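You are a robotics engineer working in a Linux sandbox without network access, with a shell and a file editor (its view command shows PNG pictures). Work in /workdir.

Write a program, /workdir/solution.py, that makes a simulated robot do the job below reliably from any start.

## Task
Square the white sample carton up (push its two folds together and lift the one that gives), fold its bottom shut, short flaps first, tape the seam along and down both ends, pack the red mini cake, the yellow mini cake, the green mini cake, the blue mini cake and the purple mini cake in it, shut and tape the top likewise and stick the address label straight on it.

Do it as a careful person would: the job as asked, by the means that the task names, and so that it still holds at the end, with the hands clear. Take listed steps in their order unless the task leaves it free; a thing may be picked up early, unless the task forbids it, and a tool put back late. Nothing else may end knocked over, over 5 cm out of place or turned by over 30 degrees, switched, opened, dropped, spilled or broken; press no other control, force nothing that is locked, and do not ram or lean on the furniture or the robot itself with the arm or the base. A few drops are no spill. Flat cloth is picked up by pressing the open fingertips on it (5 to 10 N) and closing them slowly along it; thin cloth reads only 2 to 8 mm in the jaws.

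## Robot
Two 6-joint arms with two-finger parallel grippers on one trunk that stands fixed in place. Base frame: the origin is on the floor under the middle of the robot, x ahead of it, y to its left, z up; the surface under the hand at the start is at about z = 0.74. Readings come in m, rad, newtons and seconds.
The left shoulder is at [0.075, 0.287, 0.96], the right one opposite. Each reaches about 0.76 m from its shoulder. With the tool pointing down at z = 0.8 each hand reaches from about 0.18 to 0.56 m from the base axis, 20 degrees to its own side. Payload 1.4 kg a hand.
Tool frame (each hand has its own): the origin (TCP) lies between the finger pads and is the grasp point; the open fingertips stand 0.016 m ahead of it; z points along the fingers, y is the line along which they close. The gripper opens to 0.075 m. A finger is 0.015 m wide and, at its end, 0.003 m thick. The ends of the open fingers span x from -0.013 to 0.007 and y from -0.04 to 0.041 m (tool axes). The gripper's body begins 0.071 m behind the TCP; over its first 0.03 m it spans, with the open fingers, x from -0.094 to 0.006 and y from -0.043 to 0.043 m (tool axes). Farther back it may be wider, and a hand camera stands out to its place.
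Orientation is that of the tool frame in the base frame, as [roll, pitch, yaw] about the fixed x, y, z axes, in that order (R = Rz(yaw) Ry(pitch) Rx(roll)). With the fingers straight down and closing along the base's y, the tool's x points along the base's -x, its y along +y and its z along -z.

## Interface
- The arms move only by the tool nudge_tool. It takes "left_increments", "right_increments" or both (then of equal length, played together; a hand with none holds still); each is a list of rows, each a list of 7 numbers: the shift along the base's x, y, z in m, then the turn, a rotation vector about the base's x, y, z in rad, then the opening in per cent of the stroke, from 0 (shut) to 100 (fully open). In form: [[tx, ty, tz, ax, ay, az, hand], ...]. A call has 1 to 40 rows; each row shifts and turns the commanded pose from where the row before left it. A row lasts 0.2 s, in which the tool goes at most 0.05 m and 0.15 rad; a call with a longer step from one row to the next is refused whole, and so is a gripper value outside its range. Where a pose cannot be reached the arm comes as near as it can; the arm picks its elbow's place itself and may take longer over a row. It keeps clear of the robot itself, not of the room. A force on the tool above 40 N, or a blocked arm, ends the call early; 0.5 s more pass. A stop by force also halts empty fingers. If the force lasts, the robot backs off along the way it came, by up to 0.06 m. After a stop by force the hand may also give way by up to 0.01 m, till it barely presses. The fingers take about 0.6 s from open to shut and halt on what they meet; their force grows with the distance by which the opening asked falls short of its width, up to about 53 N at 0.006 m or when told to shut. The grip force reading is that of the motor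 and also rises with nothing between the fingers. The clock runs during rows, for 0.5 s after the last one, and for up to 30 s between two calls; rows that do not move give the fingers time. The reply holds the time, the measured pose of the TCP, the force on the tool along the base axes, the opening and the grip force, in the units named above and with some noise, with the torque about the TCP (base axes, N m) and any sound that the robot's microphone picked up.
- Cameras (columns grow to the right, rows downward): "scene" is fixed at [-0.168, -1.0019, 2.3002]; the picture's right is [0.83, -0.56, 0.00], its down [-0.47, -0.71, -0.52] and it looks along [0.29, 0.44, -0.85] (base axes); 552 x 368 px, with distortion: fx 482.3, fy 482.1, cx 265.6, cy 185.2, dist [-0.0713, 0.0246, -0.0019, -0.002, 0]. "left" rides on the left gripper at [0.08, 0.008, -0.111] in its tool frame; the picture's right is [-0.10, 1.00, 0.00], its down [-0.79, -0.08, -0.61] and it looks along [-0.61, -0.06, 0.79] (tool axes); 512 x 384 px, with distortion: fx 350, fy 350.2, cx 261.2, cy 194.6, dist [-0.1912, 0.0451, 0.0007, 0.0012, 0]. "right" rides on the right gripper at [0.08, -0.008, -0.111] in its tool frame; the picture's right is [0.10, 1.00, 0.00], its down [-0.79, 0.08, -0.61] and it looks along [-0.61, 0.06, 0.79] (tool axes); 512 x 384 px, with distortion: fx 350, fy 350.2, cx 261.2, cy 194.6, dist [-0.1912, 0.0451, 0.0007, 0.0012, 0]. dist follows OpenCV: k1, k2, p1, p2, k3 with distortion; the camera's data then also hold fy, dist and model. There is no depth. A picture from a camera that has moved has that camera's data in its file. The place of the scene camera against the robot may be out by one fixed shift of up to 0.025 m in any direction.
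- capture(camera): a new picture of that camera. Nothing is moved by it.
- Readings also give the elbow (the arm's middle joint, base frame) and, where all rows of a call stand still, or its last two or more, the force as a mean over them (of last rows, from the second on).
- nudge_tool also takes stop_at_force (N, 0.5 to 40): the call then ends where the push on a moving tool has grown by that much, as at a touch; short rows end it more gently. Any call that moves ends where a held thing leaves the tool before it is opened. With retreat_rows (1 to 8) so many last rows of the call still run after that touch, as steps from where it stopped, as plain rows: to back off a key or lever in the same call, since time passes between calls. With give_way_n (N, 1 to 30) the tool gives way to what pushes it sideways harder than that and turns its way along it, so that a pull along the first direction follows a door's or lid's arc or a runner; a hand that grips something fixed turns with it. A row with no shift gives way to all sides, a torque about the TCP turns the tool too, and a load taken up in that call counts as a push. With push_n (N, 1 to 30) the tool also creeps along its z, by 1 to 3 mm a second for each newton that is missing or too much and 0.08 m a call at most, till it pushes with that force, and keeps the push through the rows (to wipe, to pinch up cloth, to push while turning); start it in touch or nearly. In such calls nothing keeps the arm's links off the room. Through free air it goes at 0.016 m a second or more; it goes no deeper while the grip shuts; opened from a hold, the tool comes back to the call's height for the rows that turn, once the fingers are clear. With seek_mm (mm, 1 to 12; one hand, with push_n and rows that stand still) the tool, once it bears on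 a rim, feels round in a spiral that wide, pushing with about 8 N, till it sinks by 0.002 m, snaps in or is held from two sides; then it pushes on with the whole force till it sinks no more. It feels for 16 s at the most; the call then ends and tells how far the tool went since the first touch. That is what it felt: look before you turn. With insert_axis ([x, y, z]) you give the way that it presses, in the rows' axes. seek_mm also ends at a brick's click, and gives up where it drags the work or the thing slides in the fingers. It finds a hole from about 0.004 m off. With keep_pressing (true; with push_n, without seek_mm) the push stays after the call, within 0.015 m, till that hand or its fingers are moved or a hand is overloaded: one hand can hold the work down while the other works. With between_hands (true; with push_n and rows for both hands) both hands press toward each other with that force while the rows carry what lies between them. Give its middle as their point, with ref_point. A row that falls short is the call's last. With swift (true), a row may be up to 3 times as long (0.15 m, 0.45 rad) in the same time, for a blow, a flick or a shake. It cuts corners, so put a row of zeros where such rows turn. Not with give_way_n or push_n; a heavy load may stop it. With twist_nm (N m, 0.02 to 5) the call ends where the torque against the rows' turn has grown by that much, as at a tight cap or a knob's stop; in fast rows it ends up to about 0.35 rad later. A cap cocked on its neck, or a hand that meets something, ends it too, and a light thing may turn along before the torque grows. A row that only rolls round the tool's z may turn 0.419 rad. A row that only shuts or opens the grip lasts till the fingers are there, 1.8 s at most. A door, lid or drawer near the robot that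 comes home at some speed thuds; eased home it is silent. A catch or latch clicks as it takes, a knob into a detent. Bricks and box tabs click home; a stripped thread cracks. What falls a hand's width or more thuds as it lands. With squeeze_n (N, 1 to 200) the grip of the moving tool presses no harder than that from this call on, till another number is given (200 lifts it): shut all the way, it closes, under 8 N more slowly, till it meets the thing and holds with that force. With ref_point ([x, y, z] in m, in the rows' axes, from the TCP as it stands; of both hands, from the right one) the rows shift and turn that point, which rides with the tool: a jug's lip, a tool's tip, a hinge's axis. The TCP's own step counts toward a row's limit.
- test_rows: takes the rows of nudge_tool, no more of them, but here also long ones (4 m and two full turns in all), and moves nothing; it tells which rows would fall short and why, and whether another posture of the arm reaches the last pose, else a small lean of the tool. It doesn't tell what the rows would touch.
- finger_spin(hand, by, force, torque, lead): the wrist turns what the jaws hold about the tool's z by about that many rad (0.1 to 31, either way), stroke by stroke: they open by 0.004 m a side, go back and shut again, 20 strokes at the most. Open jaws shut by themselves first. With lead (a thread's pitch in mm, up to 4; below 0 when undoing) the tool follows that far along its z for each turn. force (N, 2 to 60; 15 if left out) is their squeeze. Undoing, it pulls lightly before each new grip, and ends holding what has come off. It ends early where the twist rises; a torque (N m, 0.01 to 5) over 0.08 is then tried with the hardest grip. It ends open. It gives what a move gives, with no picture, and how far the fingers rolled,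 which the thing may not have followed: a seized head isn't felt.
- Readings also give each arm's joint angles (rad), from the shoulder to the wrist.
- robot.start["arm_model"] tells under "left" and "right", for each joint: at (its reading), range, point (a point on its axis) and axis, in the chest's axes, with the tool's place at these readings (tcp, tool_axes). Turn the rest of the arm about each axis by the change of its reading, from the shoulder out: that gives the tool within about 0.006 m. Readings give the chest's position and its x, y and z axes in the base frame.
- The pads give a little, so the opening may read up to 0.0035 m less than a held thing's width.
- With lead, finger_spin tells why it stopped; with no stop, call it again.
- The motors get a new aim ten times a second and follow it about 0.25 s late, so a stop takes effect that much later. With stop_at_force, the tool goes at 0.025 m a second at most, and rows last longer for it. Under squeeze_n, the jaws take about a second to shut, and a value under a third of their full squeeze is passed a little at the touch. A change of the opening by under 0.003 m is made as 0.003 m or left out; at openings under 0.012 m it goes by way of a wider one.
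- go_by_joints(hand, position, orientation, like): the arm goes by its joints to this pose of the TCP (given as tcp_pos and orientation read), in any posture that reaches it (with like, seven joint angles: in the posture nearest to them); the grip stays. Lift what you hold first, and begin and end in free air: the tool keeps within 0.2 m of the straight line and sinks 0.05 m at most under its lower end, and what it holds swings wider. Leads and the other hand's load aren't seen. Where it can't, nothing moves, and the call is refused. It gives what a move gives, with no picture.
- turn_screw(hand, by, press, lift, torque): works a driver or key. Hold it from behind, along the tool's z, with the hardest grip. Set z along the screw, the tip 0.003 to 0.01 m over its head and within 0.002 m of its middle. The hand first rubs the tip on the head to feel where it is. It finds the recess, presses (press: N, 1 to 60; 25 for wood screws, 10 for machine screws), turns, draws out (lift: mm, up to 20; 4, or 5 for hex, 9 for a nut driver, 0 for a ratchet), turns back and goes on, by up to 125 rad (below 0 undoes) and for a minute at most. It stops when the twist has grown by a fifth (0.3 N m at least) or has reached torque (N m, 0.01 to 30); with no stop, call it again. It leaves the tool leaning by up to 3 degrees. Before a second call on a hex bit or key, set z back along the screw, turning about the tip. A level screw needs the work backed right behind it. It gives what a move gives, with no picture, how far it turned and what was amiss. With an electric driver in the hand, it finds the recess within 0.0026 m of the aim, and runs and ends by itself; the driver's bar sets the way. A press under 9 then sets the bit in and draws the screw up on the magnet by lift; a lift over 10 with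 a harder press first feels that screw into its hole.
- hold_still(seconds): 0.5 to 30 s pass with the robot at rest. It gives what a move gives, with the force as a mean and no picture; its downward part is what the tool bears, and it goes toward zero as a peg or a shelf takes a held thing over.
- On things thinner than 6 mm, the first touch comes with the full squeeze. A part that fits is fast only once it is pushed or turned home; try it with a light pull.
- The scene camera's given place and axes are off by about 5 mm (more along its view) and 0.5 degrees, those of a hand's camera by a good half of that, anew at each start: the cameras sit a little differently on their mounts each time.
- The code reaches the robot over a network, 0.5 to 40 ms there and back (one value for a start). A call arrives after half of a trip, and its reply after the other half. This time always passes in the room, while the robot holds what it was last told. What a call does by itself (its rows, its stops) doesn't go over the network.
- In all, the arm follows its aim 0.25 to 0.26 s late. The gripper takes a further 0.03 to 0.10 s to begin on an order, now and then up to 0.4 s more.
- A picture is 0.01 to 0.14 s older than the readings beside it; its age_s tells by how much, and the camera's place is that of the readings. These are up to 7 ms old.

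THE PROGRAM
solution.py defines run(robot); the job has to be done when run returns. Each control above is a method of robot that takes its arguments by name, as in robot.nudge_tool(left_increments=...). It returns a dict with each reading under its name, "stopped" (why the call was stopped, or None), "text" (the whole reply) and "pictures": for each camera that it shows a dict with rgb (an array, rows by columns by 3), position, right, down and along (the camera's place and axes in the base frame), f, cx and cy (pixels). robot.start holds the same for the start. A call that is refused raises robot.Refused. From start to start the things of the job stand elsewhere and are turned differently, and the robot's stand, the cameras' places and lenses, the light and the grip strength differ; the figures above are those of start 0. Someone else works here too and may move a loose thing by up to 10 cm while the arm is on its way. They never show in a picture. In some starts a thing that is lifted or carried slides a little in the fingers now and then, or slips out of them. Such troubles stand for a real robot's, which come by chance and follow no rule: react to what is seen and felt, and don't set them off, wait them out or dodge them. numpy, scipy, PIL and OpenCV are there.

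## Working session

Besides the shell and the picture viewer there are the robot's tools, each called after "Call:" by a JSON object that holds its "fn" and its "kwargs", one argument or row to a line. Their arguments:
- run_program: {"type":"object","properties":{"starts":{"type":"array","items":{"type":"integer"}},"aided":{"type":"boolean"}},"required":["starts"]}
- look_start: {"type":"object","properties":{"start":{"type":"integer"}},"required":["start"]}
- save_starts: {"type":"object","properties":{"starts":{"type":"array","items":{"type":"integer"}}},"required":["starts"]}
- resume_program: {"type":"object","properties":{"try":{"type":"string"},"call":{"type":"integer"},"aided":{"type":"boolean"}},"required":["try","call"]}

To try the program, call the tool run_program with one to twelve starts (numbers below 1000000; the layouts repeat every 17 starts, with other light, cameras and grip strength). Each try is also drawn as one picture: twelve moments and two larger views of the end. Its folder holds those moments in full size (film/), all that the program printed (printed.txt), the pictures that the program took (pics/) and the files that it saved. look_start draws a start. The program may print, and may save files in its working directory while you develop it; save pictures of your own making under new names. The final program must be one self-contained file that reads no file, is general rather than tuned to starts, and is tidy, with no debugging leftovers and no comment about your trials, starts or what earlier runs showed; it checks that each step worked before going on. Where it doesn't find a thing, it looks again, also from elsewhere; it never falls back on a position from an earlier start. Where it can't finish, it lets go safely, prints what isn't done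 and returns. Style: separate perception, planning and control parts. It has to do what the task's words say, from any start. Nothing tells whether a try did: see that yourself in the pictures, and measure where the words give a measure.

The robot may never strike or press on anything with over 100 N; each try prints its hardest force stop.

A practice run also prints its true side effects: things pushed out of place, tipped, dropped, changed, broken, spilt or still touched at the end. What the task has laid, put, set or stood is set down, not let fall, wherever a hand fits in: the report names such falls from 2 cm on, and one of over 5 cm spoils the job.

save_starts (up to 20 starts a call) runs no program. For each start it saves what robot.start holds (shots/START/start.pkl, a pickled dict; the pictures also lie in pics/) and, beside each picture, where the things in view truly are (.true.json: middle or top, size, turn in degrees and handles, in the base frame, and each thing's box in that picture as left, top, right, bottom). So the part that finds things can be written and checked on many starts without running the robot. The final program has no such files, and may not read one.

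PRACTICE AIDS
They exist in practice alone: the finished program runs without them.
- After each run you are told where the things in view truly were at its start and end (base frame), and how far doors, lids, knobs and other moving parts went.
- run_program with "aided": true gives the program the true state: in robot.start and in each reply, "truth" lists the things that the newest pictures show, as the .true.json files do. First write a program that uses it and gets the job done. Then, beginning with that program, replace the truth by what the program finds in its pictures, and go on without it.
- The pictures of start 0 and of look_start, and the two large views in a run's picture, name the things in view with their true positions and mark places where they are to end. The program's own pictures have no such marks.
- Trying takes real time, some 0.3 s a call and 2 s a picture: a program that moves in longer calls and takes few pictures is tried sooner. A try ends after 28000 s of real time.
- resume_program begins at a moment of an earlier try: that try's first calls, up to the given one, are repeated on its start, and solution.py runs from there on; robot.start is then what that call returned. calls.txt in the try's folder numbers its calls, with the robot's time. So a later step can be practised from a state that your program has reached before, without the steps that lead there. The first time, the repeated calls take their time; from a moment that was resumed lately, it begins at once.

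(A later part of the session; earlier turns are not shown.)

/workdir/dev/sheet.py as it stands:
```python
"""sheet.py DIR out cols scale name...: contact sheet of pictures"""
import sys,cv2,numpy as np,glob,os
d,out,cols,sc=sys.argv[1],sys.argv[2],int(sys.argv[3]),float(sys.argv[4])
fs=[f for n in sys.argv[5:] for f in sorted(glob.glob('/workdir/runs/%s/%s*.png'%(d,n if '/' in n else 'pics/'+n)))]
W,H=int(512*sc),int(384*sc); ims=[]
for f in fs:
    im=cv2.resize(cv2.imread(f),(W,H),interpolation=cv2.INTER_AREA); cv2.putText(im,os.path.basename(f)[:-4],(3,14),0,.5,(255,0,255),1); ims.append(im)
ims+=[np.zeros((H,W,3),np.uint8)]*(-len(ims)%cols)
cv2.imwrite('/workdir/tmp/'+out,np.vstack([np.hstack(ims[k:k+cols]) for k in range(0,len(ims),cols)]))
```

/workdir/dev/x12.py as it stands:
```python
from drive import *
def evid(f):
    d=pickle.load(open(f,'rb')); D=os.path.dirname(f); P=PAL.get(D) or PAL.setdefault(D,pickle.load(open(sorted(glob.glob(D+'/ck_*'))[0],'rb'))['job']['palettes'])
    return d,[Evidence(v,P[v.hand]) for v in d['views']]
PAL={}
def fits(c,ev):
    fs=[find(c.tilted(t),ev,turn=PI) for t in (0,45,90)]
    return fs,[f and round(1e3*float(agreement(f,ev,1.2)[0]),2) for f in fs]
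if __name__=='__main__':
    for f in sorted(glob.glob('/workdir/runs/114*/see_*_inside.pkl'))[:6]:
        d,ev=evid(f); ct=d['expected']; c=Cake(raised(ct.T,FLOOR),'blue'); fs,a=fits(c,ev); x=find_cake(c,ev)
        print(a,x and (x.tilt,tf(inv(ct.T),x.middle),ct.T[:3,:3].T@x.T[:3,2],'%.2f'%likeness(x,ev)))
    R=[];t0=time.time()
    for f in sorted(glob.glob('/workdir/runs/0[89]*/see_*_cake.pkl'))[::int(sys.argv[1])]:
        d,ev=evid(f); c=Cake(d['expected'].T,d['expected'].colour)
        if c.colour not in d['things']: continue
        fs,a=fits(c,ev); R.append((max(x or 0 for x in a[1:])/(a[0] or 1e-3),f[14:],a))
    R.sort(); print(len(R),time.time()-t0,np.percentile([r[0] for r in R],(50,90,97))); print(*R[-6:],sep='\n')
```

```bash
cd /workdir/dev; cat worker.py; sed -n 170,232p finders.py; sed -n 283,358p finders.py
```

```text
from mover import *


# =====================================================================================
# Control: looking at the things and handling the loose ones
# =====================================================================================
SURVEY = {
    "left": [(-0.4, -0.4, 2.1, 1.3, 1.3, -1.6), (0.8, 0.1, 2.1, 1.1, 2.4, -1.0), (0.6, 0.3, 1.4, 1.2, 1.8, -0.8),
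             (0.6, 0.1, 1.6, 1.0, 1.6, 0.4), (0.4, -0.4, 2.3, 0.4, 1.2, 1.7), (0.2, 0.0, 2.2, 0.3, 0.8, 1.4),
             (0.2, 0.4, 1.7, 1.3, 0.8, 1.6), (0.0, 0.0, 1.5, 1.4, 1.57, 0.0)],
    "right": [(0.7, -0.1, 2.2, 0.5, 2.4, -0.9), (0.0, -0.2, 2.2, 0.7, 2.3, -1.8), (-0.8, 0.4, 1.4, 1.3, 1.6, -1.1),
              (-0.8, 0.0, 2.1, 0.9, 0.9, 1.4), (-0.3, 0.0, 1.7, 1.3, 1.8, 1.6), (0.4, 0.2, 1.3, 1.4, 1.5, 1.5),
              (0.2, 0.3, 1.9, 0.8, 0.8, 1.8), (0.0, -0.1, 1.5, 1.3, 1.57, 0.0)]}
SIGHT = {"left": unit(vec(0.25, -0.6, -0.75)), "right": unit(vec(0.4, 0.3, -0.85))}
LOOKOUTS = (("left", 0.4, 0.05), ("right", 0.42, -0.55), ("left", 0.6, 0.2), ("right", 0.3, -0.25), ("left", 0.62, -0.1),
            ("right", 0.65, -0.4), ("left", 0.3, 0.3), ("right", 0.45, -0.1))


def confirm(condition, otherwise):
    if not condition:
        raise Failure(otherwise)


class Worker:
    """Keeps track of where the things are, and takes and puts the loose ones."""

    def __init__(self, robot):
        self.arms = Mover(robot)
        self.things = self.arms.things
        self.palettes = {}
        self.seen = []      # the evidence of the last look
        self.guesses = []   # states in which the present motion may leave the carton
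        self.loads = {}     # for a hand that holds something: its name, the thing where it lay, and the tool's pose in its frame
        self.gun_home = None

    @property
    def carton(self):
        return self.things["carton"]

    # ---- looking -------------------------------------------------------------------
    def survey(self):
        """Look over the whole table, calibrate the arms on it and find the things."""
        arms, views = self.arms, []
        arms.swing({hand: [PARK[hand]] for hand in SIDE})
        for hand in SIDE:
            for posture in SURVEY[hand]:
                arms.jump(hand, vec(*posture))
                arms.rest()
                views.append(arms.look(hand))
            arms.jump(hand, PARK[hand])
        models, misfit = calibrate(views)
        confirm(misfit < 1.5, "the views of the table do not fit together")
        arms.adopt(models)
        self.palettes = {hand: Palette([view for view in views if view.hand == hand]) for hand in SIDE}
        self.things.update(find_things([Evidence(view, self.palettes[view.hand]) for view in views]))
        for name in SOUGHT:
            self.known(name)

    def look(self, hands, on_wood=None):
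        self.arms.rest()
        self.seen = [Evidence(self.arms.look(hand), self.palettes[hand], self.arms.body(OTHER[hand]), on_wood) for hand in hands]
        return self.seen

    def view_from(self, hands, target, distance=0.42, sight=None):
        """Bring the hands' cameras to where they see the target."""
        def viewpoints(hands):
            poses = {}
            for hand in hands:
                poses[hand] = plan_view(self.arms, hand, target, SIGHT[hand] if sight is None else sight, distance, poses.get(OTHER[hand]))
            return poses

        try:
            self.arms.travel(viewpoints(hands), STROKE)
        except Failure:
            for hand in hands:
                self.arms.travel(viewpoints([hand]), STROKE)

    def look_for(self, name, thing):
        """Search the whole table for a thing, from more and more places."""
        evidences, others = [], [other for key, other in self.things.items() if key not in (name, "table")]
        for hand, x, y in LOOKOUTS:
            with contextlib.suppress(Failure):
                self.park(OTHER[hand])
                self.view_from([hand], vec(x, y, TABLE_Z), 0.5, vec(x - 0.2, 0, -0.7))
                evidences += self.look([hand])
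                found = (spot_cake if name in COLOURS else find_anywhere)(thing, evidences, self.things["bench"], others)
                if found:
                    self.things[name] = found
                    return found
        raise Failure("the %s is not to be found" % (name + " cake" * (name in COLOURS)))

    def known(self, name):
        """A thing as it was last seen; one that has been lost is looked for."""
        return self.things.get(name) or self.look_for(name, SOUGHT[name])

    def note_moved(self):
        """Take note of the loose things that the last look shows in new places. Returns whether there are any."""
        moved_things = find_moved({name: self.things[name] for name in ("gun", *COLOURS) if name in self.things}, self.seen)
        self.things.update(moved_things)
        return bool(moved_things)

    def still_there(self, name, hand, tolerance):
        """Measure a thing anew from where the hand is. One that does not show is no longer known."""
        expected = self.things.pop(name)
        found = (find_cake if name in COLOURS else find)(expected, self.look([hand]))
        confirm(found, "the %s is gone from its place" % (name + " cake" * (name in COLOURS)))
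        self.things[name] = found
        return separation(found, expected) < tolerance

    def see(self, name, hand, distance, sight=None):
        """Take a close look at a thing, and another if it has moved."""
        for _ in range(3):
            self.view_from([hand], self.known(name).middle, distance, sight)
            if self.still_there(name, hand, 0.04):
                break
        return self.things[name]

    def look_inside(self, x=0.0, y=0.05):
        self.arms.travel({"right": plan_view(self.arms, "right", self.carton.at(x, y, 0), -EZ)}, speed=0.16, turn=0.55)
        return self.look(["right"])

    def see_fallen(self, name):
        """Look at a fallen cake from above; at one in the carton, where flaps may hide it, from several places."""
        cake = self.things[name]
        if self.carton.surrounds(cake):
            evidences = [self.look_inside(*spot)[0] for spot in ((-0.02, -0.07), (0.05, 0), (0, 0.07))]
            found = find_cake(self.things.pop(name), evidences)
            confirm(found, "the %s cake cannot be made out in the carton" % name)
            self.things[name] = found
        else:
            self.see(name, "left" if cake.middle[1] > -0.05 else "right", 0.36, -EZ)

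    def see_carton(self, *guesses, hands=tuple(SIDE)):
        """Measure the carton anew, and note loose things that have moved. The given hands are free to move for a good view."""
        guesses, self.guesses = guesses or self.guesses or [self.carton], []
        for _ in range(3):
            self.things["carton"] = guesses[0]
            with contextlib.suppress(Cramped):
                self.view_from(hands, guesses[0].middle)
            self.look(SIDE, lambda points: np.abs(self.things["bench"].inside(points) - 0.25) < 0.25)
            self.things["carton"] = find_carton(guesses, self.seen)
            if likeness(self.carton, self.seen) < 0.6:
                self.look_for("carton", guesses[0])
            elif norm(self.carton.middle - guesses[0].middle) < 0.05:
                break
            guesses = [self.carton]
        self.note_moved()
        return self.carton

    # ---- small motions -------------------------------------------------------------
    def park(self, *hands):
        away = [hand for hand in hands if np.abs(self.arms.posture(hand) - PARK[hand]).max() > 0.02]
        self.arms.travel({hand: PARK[hand] for hand in away})

    def move(self, paths, **options):
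        stop = self.arms.follow(paths, **options)
        confirm(not stop, "an arm was stopped: %s" % stop)

    def go(self, hand, *path, **options):
        self.move({hand: path}, **options)

    def arrive(self, hand, T, **options):
        self.go(hand, T, **options)
        self.arms.settle({hand: T})

    def reach_down(self, hand, above, *path, **options):
        """Lower a hand along an exact path."""
        self.arrive(hand, above, speed=0.1)
        self.arms.bias[hand] = (self.arms.aimed(hand) - above)[:3, 3]
        self.arms.track([{hand: [Step(T)]} for T in path], speed=0.06, **options)

    def pinch(self, paths):
        """Hands come by the first pose of their paths to the second, and take a flap there."""
        arms, poses = self.arms, {hand: path[1] for hand, path in paths.items()}
        arms.travel({hand: path[0] for hand, path in paths.items()}, PINCH_OPENING)
        self.move({hand: [T] for hand, T in poses.items()}, speed=0.08)
        arms.settle(poses, 0.003, 2)
        self.move({hand: [Step(arms.aimed(hand), opening=0)] for hand in poses}, rest=3)
        for hand in poses:
            confirm(0.0012 < arms.width(hand) < 0.009, "the %s hand has missed the flap" % hand)

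    def withdraw(self, hand):
        """Open a hand and draw it back from whatever it touches."""
        arms, here = self.arms, self.arms.where(hand)
        arms.go(hand, here)
        arms.let_go(hand, min(STROKE, max(PINCH_OPENING, arms.width(hand) + 0.01)))
        for T in (raised(drawn_back(here, 0.04), 0.015), raised(drawn_back(here, 0.05), 0.08)):
            if arms.merits(hand, T, without=("carton",), alone=False) > 0:
                arms.go(hand, T)

    def recover(self):
        """After a trouble: stop pressing, put back what the hands still hold, draw them away and look at the carton."""
        arms = self.arms
        arms.follow({hand: [arms.where(hand)] for hand in self.loads or SIDE})
        for hand in list(self.loads):
            if arms.width(hand) < self.loads[hand][1].THICKNESS:
                del self.loads[hand]
            elif self.loads[hand][0] in COLOURS:
                arms.go(hand, raised(arms.where(hand), max(0, TABLE_Z + 0.24 - arms.where(hand)[2, 3])))
        for hand in sorted(SIDE, key=lambda hand: hand not in self.loads):
            with contextlib.suppress(Failure):
                self.put_down(hand) if hand in self.loads else self.withdraw(hand)
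        self.park(*(set(SIDE) - set(self.loads)))
        for hand in list(self.loads):
            self.put_down(hand)
        for hand in SIDE:
            arms.grip(hand, STROKE, 1, squeeze_n=200)
        if "carton" in self.things:
            self.see_carton(self.carton, *self.guesses)

    # ---- loose things --------------------------------------------------------------
    def lift(self, hand, name, grip, height, speed):
        """Raise the named thing, on which the hand has just closed."""
        thing = self.things.pop(name)
        self.loads[hand] = name, thing, grip
        self.arms.take(hand, carried(inv(grip), thing.BALLS), thing.MASS, tf(inv(grip), thing.CENTRE))
        self.go(hand, raised(thing.T @ grip, height), speed=speed)

    def put_down(self, hand, T=None):
        """Set what the hand holds on the table, with the tool at T or else where it was taken."""
        arms, (name, thing, grip) = self.arms, self.loads[hand]
        T = thing.T @ grip if T is None else T
        arms.travel({hand: raised(T, 0.05)}, speed=0.14, turn=0.5)
        self.go(hand, raised(T, 0.015), speed=0.08)
        arms.settle({hand: raised(T, 0.015)}, 0.004, 1)
        self.go(hand, Step(raised(arms.aimed(hand), -0.016), -5 * thing.MASS * EZ, tf(inv(grip), thing.CENTRE)), speed=0.04)
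        del self.loads[hand]
        self.things[name] = thing.moved_to(T @ inv(grip))
        arms.let_go(hand, min(STROKE, arms.width(hand) + 0.028))
        self.go(hand, raised(T, 0.06))
        arms.grip(hand, STROKE, 1, squeeze_n=200)

    def pick_cake(self, hand, name, tilt):
        """Take a cake with the given tilt of the tool."""
        arms, grips = self.arms, cake_grips([CAKE_TILTS[tilt]], CAKE_YAWS)
        for _ in range(3):
            cake = self.things[name]
            swing = np.abs(arms.model[hand].rough_joints(cake.T @ grips) - arms.posture(hand)).max(1)
            grip = best(grips, cake_merits(arms, hand, name, cake.T)[tilt], "take the %s cake" % name, 0.15, -0.005 * swing)
            arms.travel({hand: raised(cake.T @ grip, 0.06)}, CAKE_OPENING)
            unmoved = self.still_there(name, hand, 0.015)
            confirm(not self.things[name].tilt, "the %s cake has tipped over" % name)
            if unmoved and not self.note_moved():
                break
        T = self.things[name].T @ grip
        self.go(hand, raised(T, 0.04), raised(T, 0.002), speed=0.08)
        self.lift_cake(hand, name, grip, 0.07)

    def lift_cake(self, hand, name, grip, height):
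        """Close the hand gently on the cake between its fingers, and raise it."""
        arms, T = self.arms, self.things[name].T @ grip
        arms.settle({hand: T}, tries=1)
        confirm(arms.where(hand)[2, 3] < T[2, 3] + 0.012, "something is in the way beside the %s cake" % name)
        arms.settle({hand: T}, tries=2)
        arms.grip(hand, 0, 8, squeeze_n=3)
        confirm(0.044 < arms.width(hand) < 0.06, "the %s cake is not in the hand" % name)
        self.lift(hand, name, grip, height, 0.1)

    def move_cake(self, name, zone, tilts=None):
        """Set a cake on a free spot clear of the zone's points."""
        hand, tilt, there = plan_cake_move(self.arms, name, zone, tilts)
        self.park(OTHER[hand])
        self.pick_cake(hand, name, tilt)
        self.put_down(hand, there)

    def stand_cake(self, name, zone):
        """Stand a cake that has tipped over or fallen into the carton upright on the table again, by up to a quarter turn at a time."""
        for _ in range(5):
            if not self.known(name).tilt and not self.carton.surrounds(self.things[name]):
                return
            self.see_fallen(name)
            hand, grip, there, resting = plan_righting(self.arms, name, zone)
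            path = [raised(self.things[name].T @ grip, height) for height in (0.12, 0.085, 0.055, 0.03, 0.002)]
            self.park(OTHER[hand])
            self.arms.travel({hand: path[0]}, TURNING_OPENING)
            self.reach_down(hand, *path, stop_at_force=20)
            self.lift_cake(hand, name, grip, 0.12)
            self.loads[hand] = name, resting, inv(resting.T) @ there
            self.put_down(hand)
        raise Failure("the %s cake does not come to stand upright" % name)

    def check_seat(self, before, after, grip):
        """The taping grip has to be exact: compare the handle's outlines before and after the lift."""
        confirm(grip is not TAPING_GRIP or (before != after).sum() <= 0.3 * before.sum(), "the tape gun has slid in the fingers")

    def take_gun(self, grip):
        def handle():
            return handle_outline(arms.where("right") @ inv(grip), *self.look(["right"]))

        arms = self.arms
        for _ in range(3):
            gun = self.see("gun", "right", 0.36)
            require(gun_merits(arms, gun, grip[None])[0], "take the tape gun")
            arms.travel({"right": raised(gun.T @ grip, 0.07)}, STROKE)
            if stays(gun, self.look(["right"])):
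                break
        self.go("right", Step(raised(gun.T @ grip, 0.05), opening=0.05), gun.T @ grip, speed=0.08)
        arms.settle({"right": gun.T @ grip})
        arms.grip("right", 0, 5)
        confirm(0.017 < arms.width("right") < 0.031, "the tape gun is not in the hand")
        self.gun_home, before = self.gun_home or gun, handle()
        self.lift("right", "gun", grip, 0.05, 0.05)
        self.check_seat(before, handle(), grip)

    def move_gun(self, places, liking, taping=False):
        """Carry the gun to the best liked of the places that have room."""
        grip, place = plan_gun_move(self.arms, self.things["gun"], places, liking, taping)
        self.take_gun(grip)
        self.put_down("right", place.T @ grip)

    def stage_gun(self):
        """Lay the gun so that the hand can take it for taping."""
        gun = self.known("gun")
        if gun_merits(self.arms, gun, TAPING_GRIP[None])[0] < 0.03:
            places = gun_places((22, 28, 34, 40))
            self.move_gun(places, [-separation(place, self.gun_home or gun) for place in places], True)

    def return_gun(self):
        """Lay the gun back where it was first taken."""
        home = self.gun_home
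        if home and separation(self.known("gun"), home) > 0.02:
            nearer = unit((arm_base("right") - home.middle) * vec(1, 1, 0))
            self.move_gun([home.moved_to(shifted(home.T, shift * nearer)) for shift in (0, 0.012, 0.024)], (0, -1, -2))
            confirm(separation(self.see("gun", "right", 0.36), home) < 0.05, "the tape gun is not back in its place")

    def clear(self, zone):
        """Move the cakes and the gun away from the zone's points, and fetch cakes that the carton would hem in."""
        arms = self.arms
        pushed = [name for name in COLOURS if self.known(name) and clearance(arms, self.carton.points(19), [name]) < 0.003]
        for name in pushed:
            self.see(name, "left", 0.36)
        for name in COLOURS:
            self.stand_cake(name, zone)
            if clearance(arms, zone, [name]) < 0.012 or hemmed_in(arms, name):
                self.move_cake(name, zone)
        gun = self.known("gun")
        if clearance(arms, zone, ["gun"]) < 0.012:
            places = [place for place in gun_places((0, 12, 24, 30, 36)) if min(block.distance(zone).min() for block in place.blocks()) > 0.02]
            self.move_gun(places, [0.2 * (gun_merits(arms, place, TAPING_GRIP[None])[0] > 0.06) - separation(place, gun) for place in places])
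    for _ in range(count):
        places.append(thing.moved_to(moves[scores.argmax()] @ thing.T))
        scores[np.linalg.norm(marks - marks[scores.argmax()], axis=1) < 3 * step] = -9
    return places


def likeness(thing, evidences, shown=0.6):
    """The share of a thing's surface that has its colours, of what the pictures show; that counts as no less than `shown` of one view."""
    spots = [(evidence, colour, points[None]) for evidence in evidences for colour, points in Outline(thing, evidence.view.eye).spots.items()]
    fitting = np.concatenate([evidence.colour_at(colour, points)[0] > 0 for evidence, colour, points in spots])
    visible = sum(evidence.view.sample(evidence.known, evidence.view.project(points)).sum() for evidence, _, points in spots)
    return fitting.sum() / max(visible, shown * len(fitting) / len(evidences))


def find(thing, evidences, reach=0.12, turn=35 * DEG, shown=0.6):
    """A rigid thing near where it is thought to be, or None."""
    found = rough_places(thing, evidences, (reach, reach), min(turn, thing.TURN), 2)
    for step, blur in ((0.004, 3), (0.001, 1.2)):
        found = [nudged(thing, evidences, step, blur) for thing in found]
    thing = max(found, key=lambda thing: agreement(thing, evidences, 1.2))
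    return thing if likeness(thing, evidences, shown) > 0.6 else None


def shows_knob(cake, evidence):
    """Whether the knob, which is darker than all round it, shows where the cake is thought to have its top."""
    rings = tf(cake.T, np.array([[radius * heading(k * PI / 12) + 0.038 * EZ for k in range(24)] for radius in (0.004, 0.015)]))
    knob, face = evidence.view.sample(evidence.rgb.max(2), evidence.view.project(rings))
    return np.median(knob) < 0.8 * np.percentile(face, 25)


def attitude_fit(cake, evidence):
    """How much of the cake's colour in a view it can account for in this attitude, and the cake at the place where it does.
    One that leans on something looks much like one that stands, and is less likely."""
    outline, moves = Outline(cake, evidence.view.eye, count=44), slides(cake.middle, around(0.024, 0.002), around(0.024, 0.002), [0])
    outline.spots.pop("white", None)
    areas = outline.agreement(evidence, moves) * (0.9 if cake.tilt % 90 else 1)
    return areas.max(), cake.moved_to(moves[areas.argmax()] @ cake.T)


def find_cake(cake, evidences):
    """A cake near where it is thought to be, however it rests there, or None. The view that shows most of it has to be a close one."""
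    grid = plane_grid(raised(cake.foot, 0.03), (-0.15, 0.15), (-0.15, 0.15), 0.003)
    amounts = np.array([cv2.GaussianBlur(np.float32(evidence.colour_at(cake.colour, grid) > 0), (0, 0), 7) for evidence in evidences])
    k, *place = np.unravel_index(amounts.argmax(), amounts.shape)
    area, found = max((attitude_fit(Cake(pose(grid[tuple(place)] - 0.03 * EZ, cake.foot[:3, :3] @ rz(yaw * DEG)), cake.colour, tilt), evidences[k])
                       for tilt, turn in ((0, 1), (45, 360), (90, 180)) for yaw in range(0, turn, 15)), key=lambda fit: fit[0])
    found = found if found.tilt else find(cake.tilted(0), [evidences[k]])
    if not found or area < 0.0003:
        return None
    sight = unit(evidences[k].view.eye - found.middle)
    if abs(found.T[:3, 2] @ sight) < 0.35:
        return found.facing(cake.T[:3, 2] + 0.1 * EZ)
    return found.facing(sight if shows_knob(found.facing(sight), evidences[k]) else -sight)


def find_nose(nose, grip, evidences):
    """The nose of the gun in the hand, or None. Between the fingers the gun may lean about their closing line, and slide."""
    for reach, step, blur in ((0.03, 0.003, 3), (0.004, 0.001, 1.2)):
        plane = nose.T @ pose(grip[:3, 3], rx(PI / 2))
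        moves = plane @ slides(vec(0, 0, 0), around(reach, step), [0], around(reach, step) / grip[0, 3]) @ inv(plane)
        nose = nose.moved_to(moves[agreement(nose, evidences, blur, moves).argmax()] @ nose.T)
    return nose if likeness(nose, evidences, 0.3) > 0.6 else None

def showing(evidences, point):
    return [evidence for evidence in evidences if evidence.view.shows(evidence.view.project(point), -30)]


def has_left(thing, evidence):
    """Whether bare wood shows where a thing is thought to be."""
    spots = Outline(thing, evidence.view.eye).spots
    return np.concatenate([(evidence.colour_at("wood", points[None]) > 0) & (evidence.colour_at(colour, points[None]) < 0)
                           for colour, points in spots.items()], 1).mean() > 0.45


def edge_fit(thing, evidences):
    """How clearly, on average, the edges of a thing show at about the place where it is thought to be; near 0 if it is not there."""
    thing, total, shown = nudged(thing, evidences, 0.002, 3), 0, 0
    for evidence in evidences:
        outline = Outline(thing, evidence.view.eye)
        clearness = evidence.edges_at(outline.pieces[None], 2)[0]
        total, shown = total + clearness @ outline.edge_areas, shown + (clearness != 0) @ outline.edge_areas
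    return total / max(shown, 0.02)


def find_moved(things, evidences):
    """Those of the named things that have left their places and show elsewhere."""
    moved_things = {}
    for name, thing in things.items():
        views = [evidence for evidence in evidences if has_left(thing, evidence)]
        found = find(thing, views, shown=0.8) if views else None
        if found and separation(found, thing) > 0.02:
            moved_things[name] = found
    return moved_things


def stays(thing, evidences):
    """Whether what little the pictures show of a thing is where it is thought to be."""
    return likeness(thing, evidences, 0.05) > 0.6


def handle_outline(T, evidence):
    """Where red shows on and around the handle of a gun at T."""
    return evidence.colour_at("red", plane_grid(T @ pose(0.016 * EZ), (-0.31, -0.12), (0.01, 0.056), 0.001)) > 0


def is_free(bench, others, points):
    return np.all([np.abs(bench.inside(points) - 0.3) < 0.3] + [block.distance(points) > 0.018 for other in others for block in other.blocks()], 0)


def find_anywhere(thing, evidences, bench, others):
    """A rigid thing anywhere on the bench beside the other things, from views of the whole table, or None."""
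    free = functools.partial(is_free, bench, others)
    thing = thing.moved_to(shifted(thing.T, np.r_[vec(0.48, -0.2) - thing.middle[:2], 0]))
    places = rough_places(thing, evidences, (0.32, 0.68), thing.TURN, 3 if thing.TURN else 6, thing.middle + 2 * EZ, free)
    found = [find(place, showing(evidences, place.middle), 0.02, 10 * DEG) for place in places if showing(evidences, place.middle)]
    return max((thing for thing in found if thing and free(thing.middle)),
               key=lambda thing: agreement(thing, showing(evidences, thing.middle), 1.2), default=None)


def spot_cake(cake, evidences, bench, others):
    """A lost cake, which may lie any way up, where most of its colour shows on the bench beside the other things; or None."""
    grid = plane_grid(raised(on_table((0.48, -0.2)), 0.03), (-0.32, 0.32), (-0.68, 0.68), 0.004)
    votes = is_free(bench, others, grid) * sum(evidence.colour_at(cake.colour, grid) > 0 for evidence in evidences)
    amounts = cv2.GaussianBlur(np.float32(votes), (0, 0), 5)
    return Cake(on_table(grid.reshape(-1, 3)[amounts.argmax()]), cake.colour) if amounts.max() > 0.5 else None


def find_things(evidences):
    """Whatever views of the whole table show of the things as they are laid out for the job."""
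    bench = Bench(find_border(evidences, on_table((0.28, -0.2)), (0.2, 0), 16 * DEG, 0.55, ("wood", 1), ("wood", -1)))
    board = Board(find_border(evidences, bench.T @ pose((0.52, 0, 0)), (0.08, 0.22), 12 * DEG, 0.2, ("white", 1), ("wood", 1)))
    things = {"bench": bench, "board": board}
    for name, thing in SOUGHT.items():
        thing = find_anywhere(thing, evidences, bench, things.values())
        if thing:
            things[name] = thing
    return things
```

```bash
cd /workdir/dev; sed -n 330,560p job.py; ./py sheet.py 121_start5032 a.png 3 0.9 404_left 409_left 412_left 453_left 456_left 502_left; ls ../runs/121_start5040/pics | grep png | head -90 | tr '\n' ' '; ls ../runs/121_start5039/pics | grep png | tail -52 | head -24 | tr '\n' ' '
```

```text
        self.tape(self.sight_gun())
        confirm(self.is_taped(), "the tape does not run along the seam and down both ends")

    # ---- tape ----------------------------------------------------------------------
    def sight_gun(self):
        """Show the gun to the left camera, in line with the seam. Returns the tool's pose in the frame of the gun as it is seen."""
        arms, carton = self.arms, self.carton
        arms.travel({"right": gun_upright(carton, WALL_RUN + 0.025, TOP + 0.08, 92) @ TAPING_GRIP}, speed=0.15, turn=0.5)
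        self.view_from(["left"], carton.at(END + 0.03, 0, TOP + 0.09), 0.42, carton.T[:3, :3] @ vec(1, 0, -0.6))
        self.still_in_place(self.look(["left"]))
        nose = find_nose(GunNose(arms.where("right") @ inv(TAPING_GRIP)), TAPING_GRIP, self.seen)
        confirm(nose, "the tape gun does not show in the hand")
        return inv(shifted(nose.T, -seam_offset(carton, self.seen))) @ arms.where("right")

    def hold_long_flaps(self):
        """Leaves the open left hand astride the seam, holding both flaps down."""
        arms, carton = self.arms, self.carton
        hold = plan_press(arms, "left", carton, -0.075, STROKE, alone=False)
        astride = shifted(hold, np.mean(carton.gap) * carton.T[:3, 1])
        arms.travel({"left": raised(astride, 0.085)}, STROKE)
        self.arrive("left", raised(astride, 0.07), speed=0.06)
        self.go("left", raised(arms.aimed("left"), -0.025), Step(raised(hold, 0.025), -3 * EZ), Step(hold, -10 * EZ), Step(hold, -16 * EZ), speed=0.04)
        self.things["carton"], self.guesses = carton.closed(), [carton.closed(), carton.closed(52 * DEG)]
        confirm(abs(arms.where("left")[2, 3] - hold[2, 3]) < 0.016, "the long flaps are not down")

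    def tape(self, grip):
        """Roll the gun up the right wall, along the seam and down the left wall, and cut the tape. The left hand holds the carton:
        first astride the seam, then beside it."""
        arms, carton = self.arms, self.carton.closed()
        R = carton.T[:3, :3]

        def step(x, z, raise_by, fx=0.0, fz=0.0):
            T = shifted(gun_upright(carton, x, z, raise_by), -ROLLER_DRIFT * (fz < -2 and x < 0.05) * R[:, 1])
            return Step(T @ grip, R @ vec(fx, 0, fz), inv(grip)[:3, 3])

        def roll(steps, lower=0.0, may_snap=False):
            """Returns how far the roller has gone beyond its last aim."""
            for s in [s.shifted(-lower * EZ) for s in steps]:
                pressing = R.T @ s.wrench[:3]
                brace = Step(arms.aimed("left"), -HOLDING_FORCE * EZ - 0.6 * pressing[0] * R[:, 0])
                arms.track([{"right": [s]}], R.T[np.abs(pressing) < 1.2], meanwhile={"left": [brace]}, speed=0.05)
                beyond = (tf(arms.where("right"), s.at) - tf(s.T, s.at)) @ unit(s.wrench[:3] + 1e-9)
                confirm(norm(pressing) < 3 or beyond < 0.022, "the tape gun has lost touch with the carton")
                confirm(may_snap or not arms.heard("snap"), "the tape has torn")
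            return beyond

        steps = [step(x, z, raise_by, fx, fz) for (x, z, _, _, fx, fz), raise_by in zip(TAPE_PATH, plan_taping(arms, carton, grip))]
        cuts = [step(-WALL_RUN, TAPE_PATH[-1][1], raise_by, 4, 0) for raise_by in (42, 50, 56, 62)]
        off = step(-WALL_RUN - 0.025, TAPE_PATH[-1][1], 42)
        self.hold_long_flaps()
        hold = plan_hold(arms, carton, steps[HAND_OVER:] + cuts + [off])
        arms.travel({"right": steps[0].T}, speed=0.15, turn=0.5)
        roll(steps[:UNDER_WAY], may_snap=True)
        lower = np.clip(roll(steps[UNDER_WAY:HAND_OVER + 1]) - GRIP_GIVE, 0, 0.012)
        self.go("left", arms.aimed("left"), raised(arms.aimed("left"), 0.035))
        arms.travel({"left": raised(hold, 0.03)}, 0)
        self.go("left", hold, Step(hold, -16 * EZ), speed=0.06)
        roll(steps[HAND_OVER + 1:-1], lower)
        for cut in steps[-1:] + cuts:
            roll([cut], lower, may_snap=True)
            if arms.heard("snap"):
                break
        self.move({"right": [off], "left": [Step(hold, -12 * EZ)]}, speed=0.05)
        self.go("left", hold, raised(hold, 0.03))
        self.park("left")
        self.put_down("right")
        self.see_carton()

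    def is_taped(self):
        """Judge the tape by the last look at the carton."""
        return self.carton.shut and taped_share(self.carton, self.seen, -0.115, 0.115) > 0.85 and all(map(self.end_is_taped, SIDE))

    def end_is_taped(self, hand):
        """Whether the tape runs down the end wall on this hand's side. The hand takes a closer look if the last one does not show that."""
        carton, side = self.carton, -SIDE[hand]
        for sight in ((-side, 0.2, -0.2), (-side, 0.3, -0.6)):
            with contextlib.suppress(Failure):
                if taped_depth(carton, self.seen, side) < TAPED_DEPTH:
                    self.view_from([hand], carton.at(side * END, 0, 0.02), 0.33, carton.T[:3, :3] @ sight)
                    self.look([hand])
        return taped_depth(carton, self.seen, side) >= TAPED_DEPTH

    # ---- cakes and label -----------------------------------------------------------
    def is_packed(self, name):
        """Whether a cake shows in the carton, in the last look or else from one of several places."""
        spots = (CAKE_SPOTS[COLOURS.index(name)][1:], (0.05, 0.05), (-0.02, -0.07))
        return holds(self.carton, name, self.seen) or any(holds(self.carton, name, self.look_inside(*spot)) for spot in spots)

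    def fetch_cake(self, name, setting):
        """Take a cake from the table with the right hand; one that is out of its reach is brought nearer first.
        Returns the tilt of the grip, which is chosen with regard to the merits for setting the cake down."""
        def merits():
            return np.minimum(setting, cake_merits(self.arms, "right", name, self.things[name].T).max(1) + 0.04)

        self.stand_cake(name, self.carton.points())
        enough = min(0.09, setting.max() - 0.02)
        if merits().max() < enough:
            self.move_cake(name, self.carton.points(), setting > enough)
        self.park("left")
        tilt = best(range(len(setting)), merits(), "pack the %s cake" % name, 0.2, -0.0002 * np.abs(CAKE_TILTS))
        self.pick_cake("right", name, tilt)
        return tilt

    def pack(self, name):
        """Set a cake down in the carton. One that has fallen in is taken out and packed anew; only at last is it left as it lies."""
        arms = self.arms
        if name not in self.things and self.is_packed(name):
            if name in self.packed:
                return
            self.things[name] = Cake(raised(self.carton.T, FLOOR), name)
            self.flaws.add("pack the %s cake without letting it fall" % name)
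        if self.retry > 2 and self.carton.surrounds(self.known(name)):
            del self.things[name]
            self.flaws.add("stand the fallen %s cake on its spot" % name)
            return
        self.spread()
        paths, setting = plan_packing(arms, self.carton, COLOURS.index(name))
        entry, above, low, there, clear = paths[self.fetch_cake(name, setting)]
        self.still_in_place(self.look_inside())
        arms.travel({"right": entry}, speed=0.16, turn=0.55)
        self.reach_down("right", above, low, there, raised(there, -0.004))
        del self.loads["right"]
        arms.let_go("right", PACKING_OPENING)
        self.packed.add(name)
        self.go("right", clear, entry, speed=0.1)
        arms.grip("right", STROKE, 1, squeeze_n=200)
        self.see_carton()
        confirm(self.is_packed(name), "the %s cake does not show in the carton" % name)

    def take_label(self):
        """Peel the label off its feeder by its free end, which the slanting fingers bend upward. Returns the tool's pose in the label's frame."""
        arms = self.arms
        self.known("feeder")
        self.drag_to_site(plan_labelling_site, TOP_SPOTS, 6)
        self.park("right")
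        label = self.see("feeder", "left", 0.33).T
        confirm(shows_label(label, self.seen), "there is no label on the feeder")
        grip = best(LABEL_GRIPS, label_merits(arms, self.carton), "take the label", 0.15, -0.001 * np.arange(len(LABEL_GRIPS)))
        arms.travel({"left": shifted(label @ grip, -0.04 * label[:3, 0])}, 0.035)
        self.go("left", label @ grip, speed=0.04)
        pinch = raised(label @ grip, Feeder.OVERHANG * abs(grip[0, 1]))
        self.arrive("left", pinch, speed=0.04)
        self.go("left", pinch)  # takes the strain off the joints, which the closing fingers would shake loose
        arms.grip("left", 0, 5)
        self.go("left", *[shifted(label @ grip, rise * EZ - back * label[:3, 0]) for rise, back in ((0.018, 0.005), (0.05, 0.03))], speed=0.025)
        self.go("left", shifted(label @ grip, 0.14 * EZ - 0.06 * label[:3, 0]), speed=0.06)
        confirm(arms.width("left") > 0.0001 or not shows_label(label, self.look(["left"])), "the label has stayed on the feeder")
        arms.take("left", carried(inv(grip), balls((-0.03, 0, -0.015), (0.03, 0, -0.055), 0.04, 2)))
        return grip

    def lay_label(self, grip):
        """Lower the label onto the carton, free end first; the right hand holds that end while the left lets go."""
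        arms = self.arms
        for _ in range(3):
            carton = self.carton
            arms.travel({"left": label_on(carton, 0, 0.1) @ grip}, speed=0.12, turn=0.4)
            if separation(self.see_carton(hands=["right"]), carton) < 0.02:
                break
        self.arrive("left", label_on(carton, 0, 0.075, 5) @ grip, speed=0.05)
        offset = (arms.aimed("left") - label_on(carton, 0, 0.075, 5) @ grip)[:3, 3]
        self.go("left", *[shifted(label_on(carton, 0, height, pitch) @ grip, offset) for height, pitch in ((0.04, 15), (0.012, 12))], speed=0.03)
        arms.take("left", NOTHING)
        dab = plan_press(arms, "right", carton, 0.015, alone=False)
        arms.travel({"right": raised(dab, 0.05)}, 0)
        self.go("right", dab, Step(dab, -8 * EZ), speed=0.05)
        arms.grip("left", 0.014)
        self.go("left", label_on(carton, 0.05, 0.012, 12) @ grip, speed=0.02)
        self.go("left", label_on(carton, 0.07, 0.07, 20) @ grip)
        self.go("right", dab, raised(dab, 0.05))

    def is_labelled(self):
        """Whether, in the last look at the carton, something hides the middle of its tape."""
        return taped_share(self.carton, self.seen, -0.055, 0.025) < 0.25

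    def stick_label(self):
        """Lay the label along the seam and press it on from end to end."""
        self.see_carton()
        if not self.is_labelled():
            self.lay_label(self.take_label())
        self.park("left")
        for x in (0.028, -0.015, -0.055):
            dab = plan_press(self.arms, "right", self.carton, x, 0.04)
            self.arms.travel({"right": raised(dab, 0.04)}, 0.04)
            self.go("right", dab, Step(dab, -7 * EZ), dab, raised(dab, 0.04), speed=0.06)
        self.see_carton()
        confirm(self.is_labelled(), "the label does not show on the carton")

    # ---- the whole job -------------------------------------------------------------
    def steps(self):
        return [("find the things", self.survey), ("square the carton up", self.upend), ("fold and tape its bottom", self.close),
                ("turn it over", self.turn_over), *[("pack the %s cake" % name, functools.partial(self.pack, name)) for name in COLOURS],
                ("shut and tape the top", self.close), ("stick the label on", self.stick_label)]

    def attempt(self, step, tries=6):
        """Take a step, again after each trouble, and with smaller margins where there is no room. Returns whether it worked.
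        Whatever the trouble is, the hands let go and draw back."""
        self.arms.leeway = 0.0
        for self.retry in range(tries):
            try:
                step()
                return True
            except Exception as trouble:
                print("Trouble: %s." % trouble)
                self.arms.leeway += 0.03 * isinstance(trouble, Cramped)
            try:
                self.recover()
            except Exception as trouble:
                print("Trouble in drawing back: %s." % trouble)
        return False


def run(robot):
    job = Job(robot)
    left_to_do = [what for what, _ in itertools.dropwhile(lambda step: job.attempt(step[1]), job.steps())] + sorted(job.flaws)
    for what, step in (("put the tape gun back", job.return_gun), ("draw the hands back", functools.partial(job.park, *SIDE))):
        if not job.attempt(step, 3):
            left_to_do.append(what)
    print("Not done: %s." % "; ".join(left_to_do) if left_to_do else "The carton is packed, taped and labelled.")
000_left.png 000_right.png 000_scene.png 004_left.png 008_left.png 011_left.png 015_left.png 018_left.png 021_left.png 025_left.png 028_left.png 033_right.png 036_right.png 040_right.png 043_right.png 046_right.png 050_right.png 053_right.png 057_right.png 062_left.png 079_left.png 102_left.png 103_right.png 107_right.png 110_right.png 117_right.png 120_right.png 131_left.png 132_right.png 158_left.png 159_right.png 171_left.png 172_right.png 185_left.png 186_right.png 206_left.png 207_right.png 225_left.png 226_right.png 258_left.png 259_right.png 277_left.png 278_right.png 288_left.png 289_right.png 292_right.png 296_right.png 301_right.png 304_right.png 321_left.png 322_right.png 326_left.png 330_right.png 335_left.png 339_right.png 343_left.png 347_right.png 352_left.png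 356_right.png 370_left.png 371_right.png 375_left.png 379_right.png 383_left.png 387_right.png 392_left.png 396_right.png 400_left.png 404_right.png 418_left.png 419_right.png 423_left.png 427_right.png 432_left.png 436_right.png 440_left.png 444_right.png 448_left.png 453_right.png 466_left.png 467_right.png 471_left.png 475_right.png 480_left.png 484_right.png 488_left.png 492_right.png 496_left.png 501_right.png 514_left.png 680_left.png 681_right.png 691_left.png 692_right.png 695_right.png 698_right.png 706_right.png 709_right.png 713_left.png 765_left.png 766_right.png 769_right.png 772_left.png 773_right.png 777_left.png 790_left.png 804_left.png 805_right.png 808_left.png 809_right.png 813_left.png 825_left.png 840_left.png 841_right.png 
```

View /workdir/tmp/a.png

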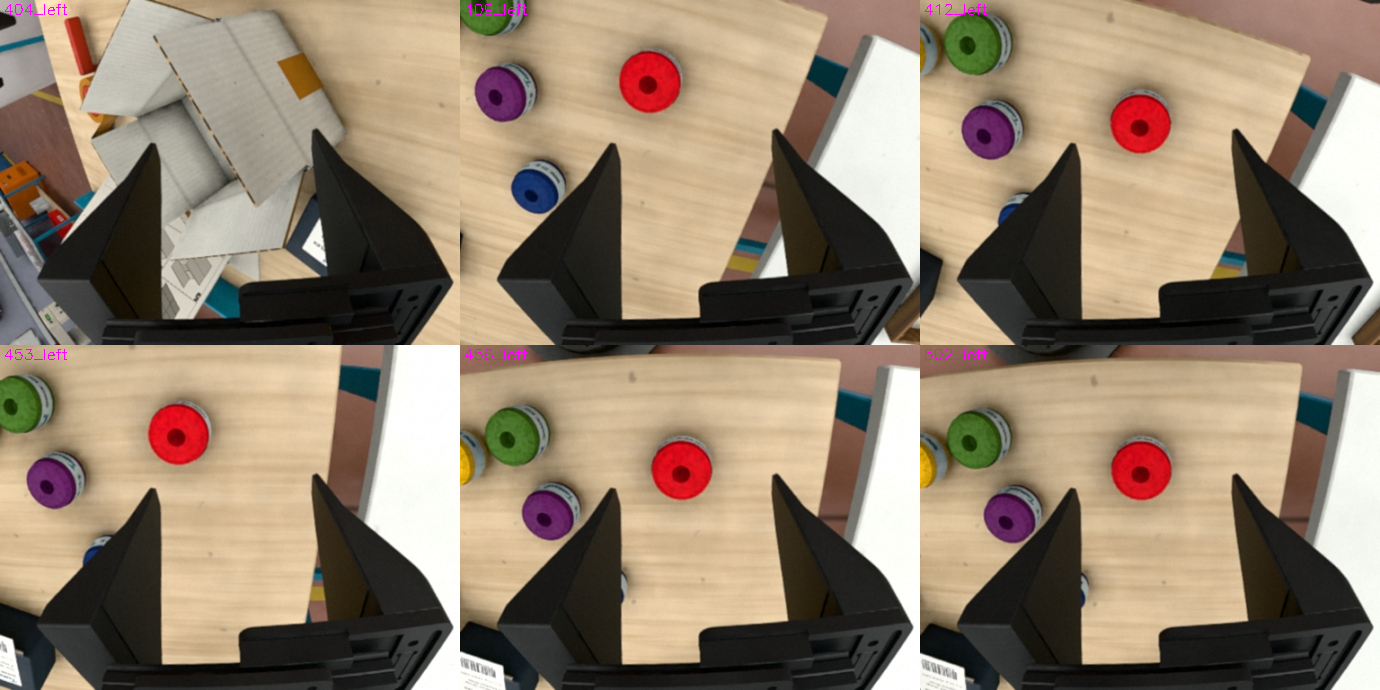

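```bash
cd /workdir/dev; cat x17.py; cat ../runs/121_start5032/pics/412_left.json; ./py - <<'E'
import cv2,numpy as np
for n in ('409','412','456'):
    im=cv2.imread(f'/workdir/runs/121_start5032/pics/{n}_left.png')[...,::-1].astype(int)
    m=(im[...,0]>130)&(im[...,1]<70)&(im[...,2]<70)
    ys,xs=np.nonzero(m); cx,cy=int(xs.mean()),int(ys.mean())
    print(n,cx,cy,im[cy-30:cy+32:3,cx].max(1))
E
./py sheet.py 121_start5039 a.png 4 0.72 773_right 777_left 790_left 804_left 805_right 813_left 825_left 840_left 849_left 860_left 953_left 966_left; ./py sheet.py 121_start5040 b.png 4 0.72 292_right 296_right 301_right 304_right 321_left 322_right 326_left 330_right 335_left 339_right 347_right 356_right; sed -n 295,322p ../runs/121_start5040/calls.txt | cut -c1-220
```

```text
from x12 import *
n=bad=0
for f in sorted(glob.glob('/workdir/runs/0[89]*/see_*_cake.pkl'))[int(sys.argv[1])::2]:
    d,ev=evid(f); c=Cake(d['expected'].T,d['expected'].colour); u=find(c,ev); x=find_cake(c,ev); n+=1
    if (u is None)!=(x is None) or (u and separation(u,x)>1e-6): bad+=1; print(f,u and u.middle,x and (x.tilt,x.middle))
print(n,bad)
{"position": [0.2097, 0.2741, 1.0359], "right": [-0.2033, 0.9791, -0.0133], "down": [0.8566, 0.1844, 0.482], "along": [0.4743, 0.0865, -0.8761], "f": 350.0, "cx": 261.2, "cy": 194.6, "fy": 350.2, "dist": [-0.1912, 0.0451, 0.0007, 0.0012, 0], "model": "radial", "age_s": 0.036}409 211 90 [204 219 219 221 225 223 217 220 182 110 103  98 100 106 116 206 227 214
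 219 229 223]
412 245 137 [157 216 217 222 214 226 228 222 212 120 101 100 106 109 119 200 228 217
 231 233 222]
456 246 138 [139 210 220 220 223 211 207 214 220 129 106  95 108 120 123 172 216 213
 221 226 224]
295 529.7 s hold_still
296 529.7 s capture
297 532.5 s nudge_tool
298 536.5 s nudge_tool
299 537.5 s hold_still
300 537.5 s capture
301 542.7 s nudge_tool
302 545.9 s nudge_tool
303 546.9 s hold_still
304 546.9 s capture
305 551.3 s nudge_tool
306 553.5 s nudge_tool
307 554.5 s hold_still
308 554.5 s capture
309 558.0 s nudge_tool
310 561.4 s nudge_tool
311 562.4 s hold_still
312 562.4 s capture
313 567.2 s nudge_tool
314 569.5 s nudge_tool
315 570.5 s hold_still
316 570.5 s capture
317 572.9 s nudge_tool
318 573.7 s nudge_tool
319 574.8 s nudge_tool
320 575.9 s nudge_tool
321 576.7 s nudge_tool
322 577.8 s nudge_tool
```

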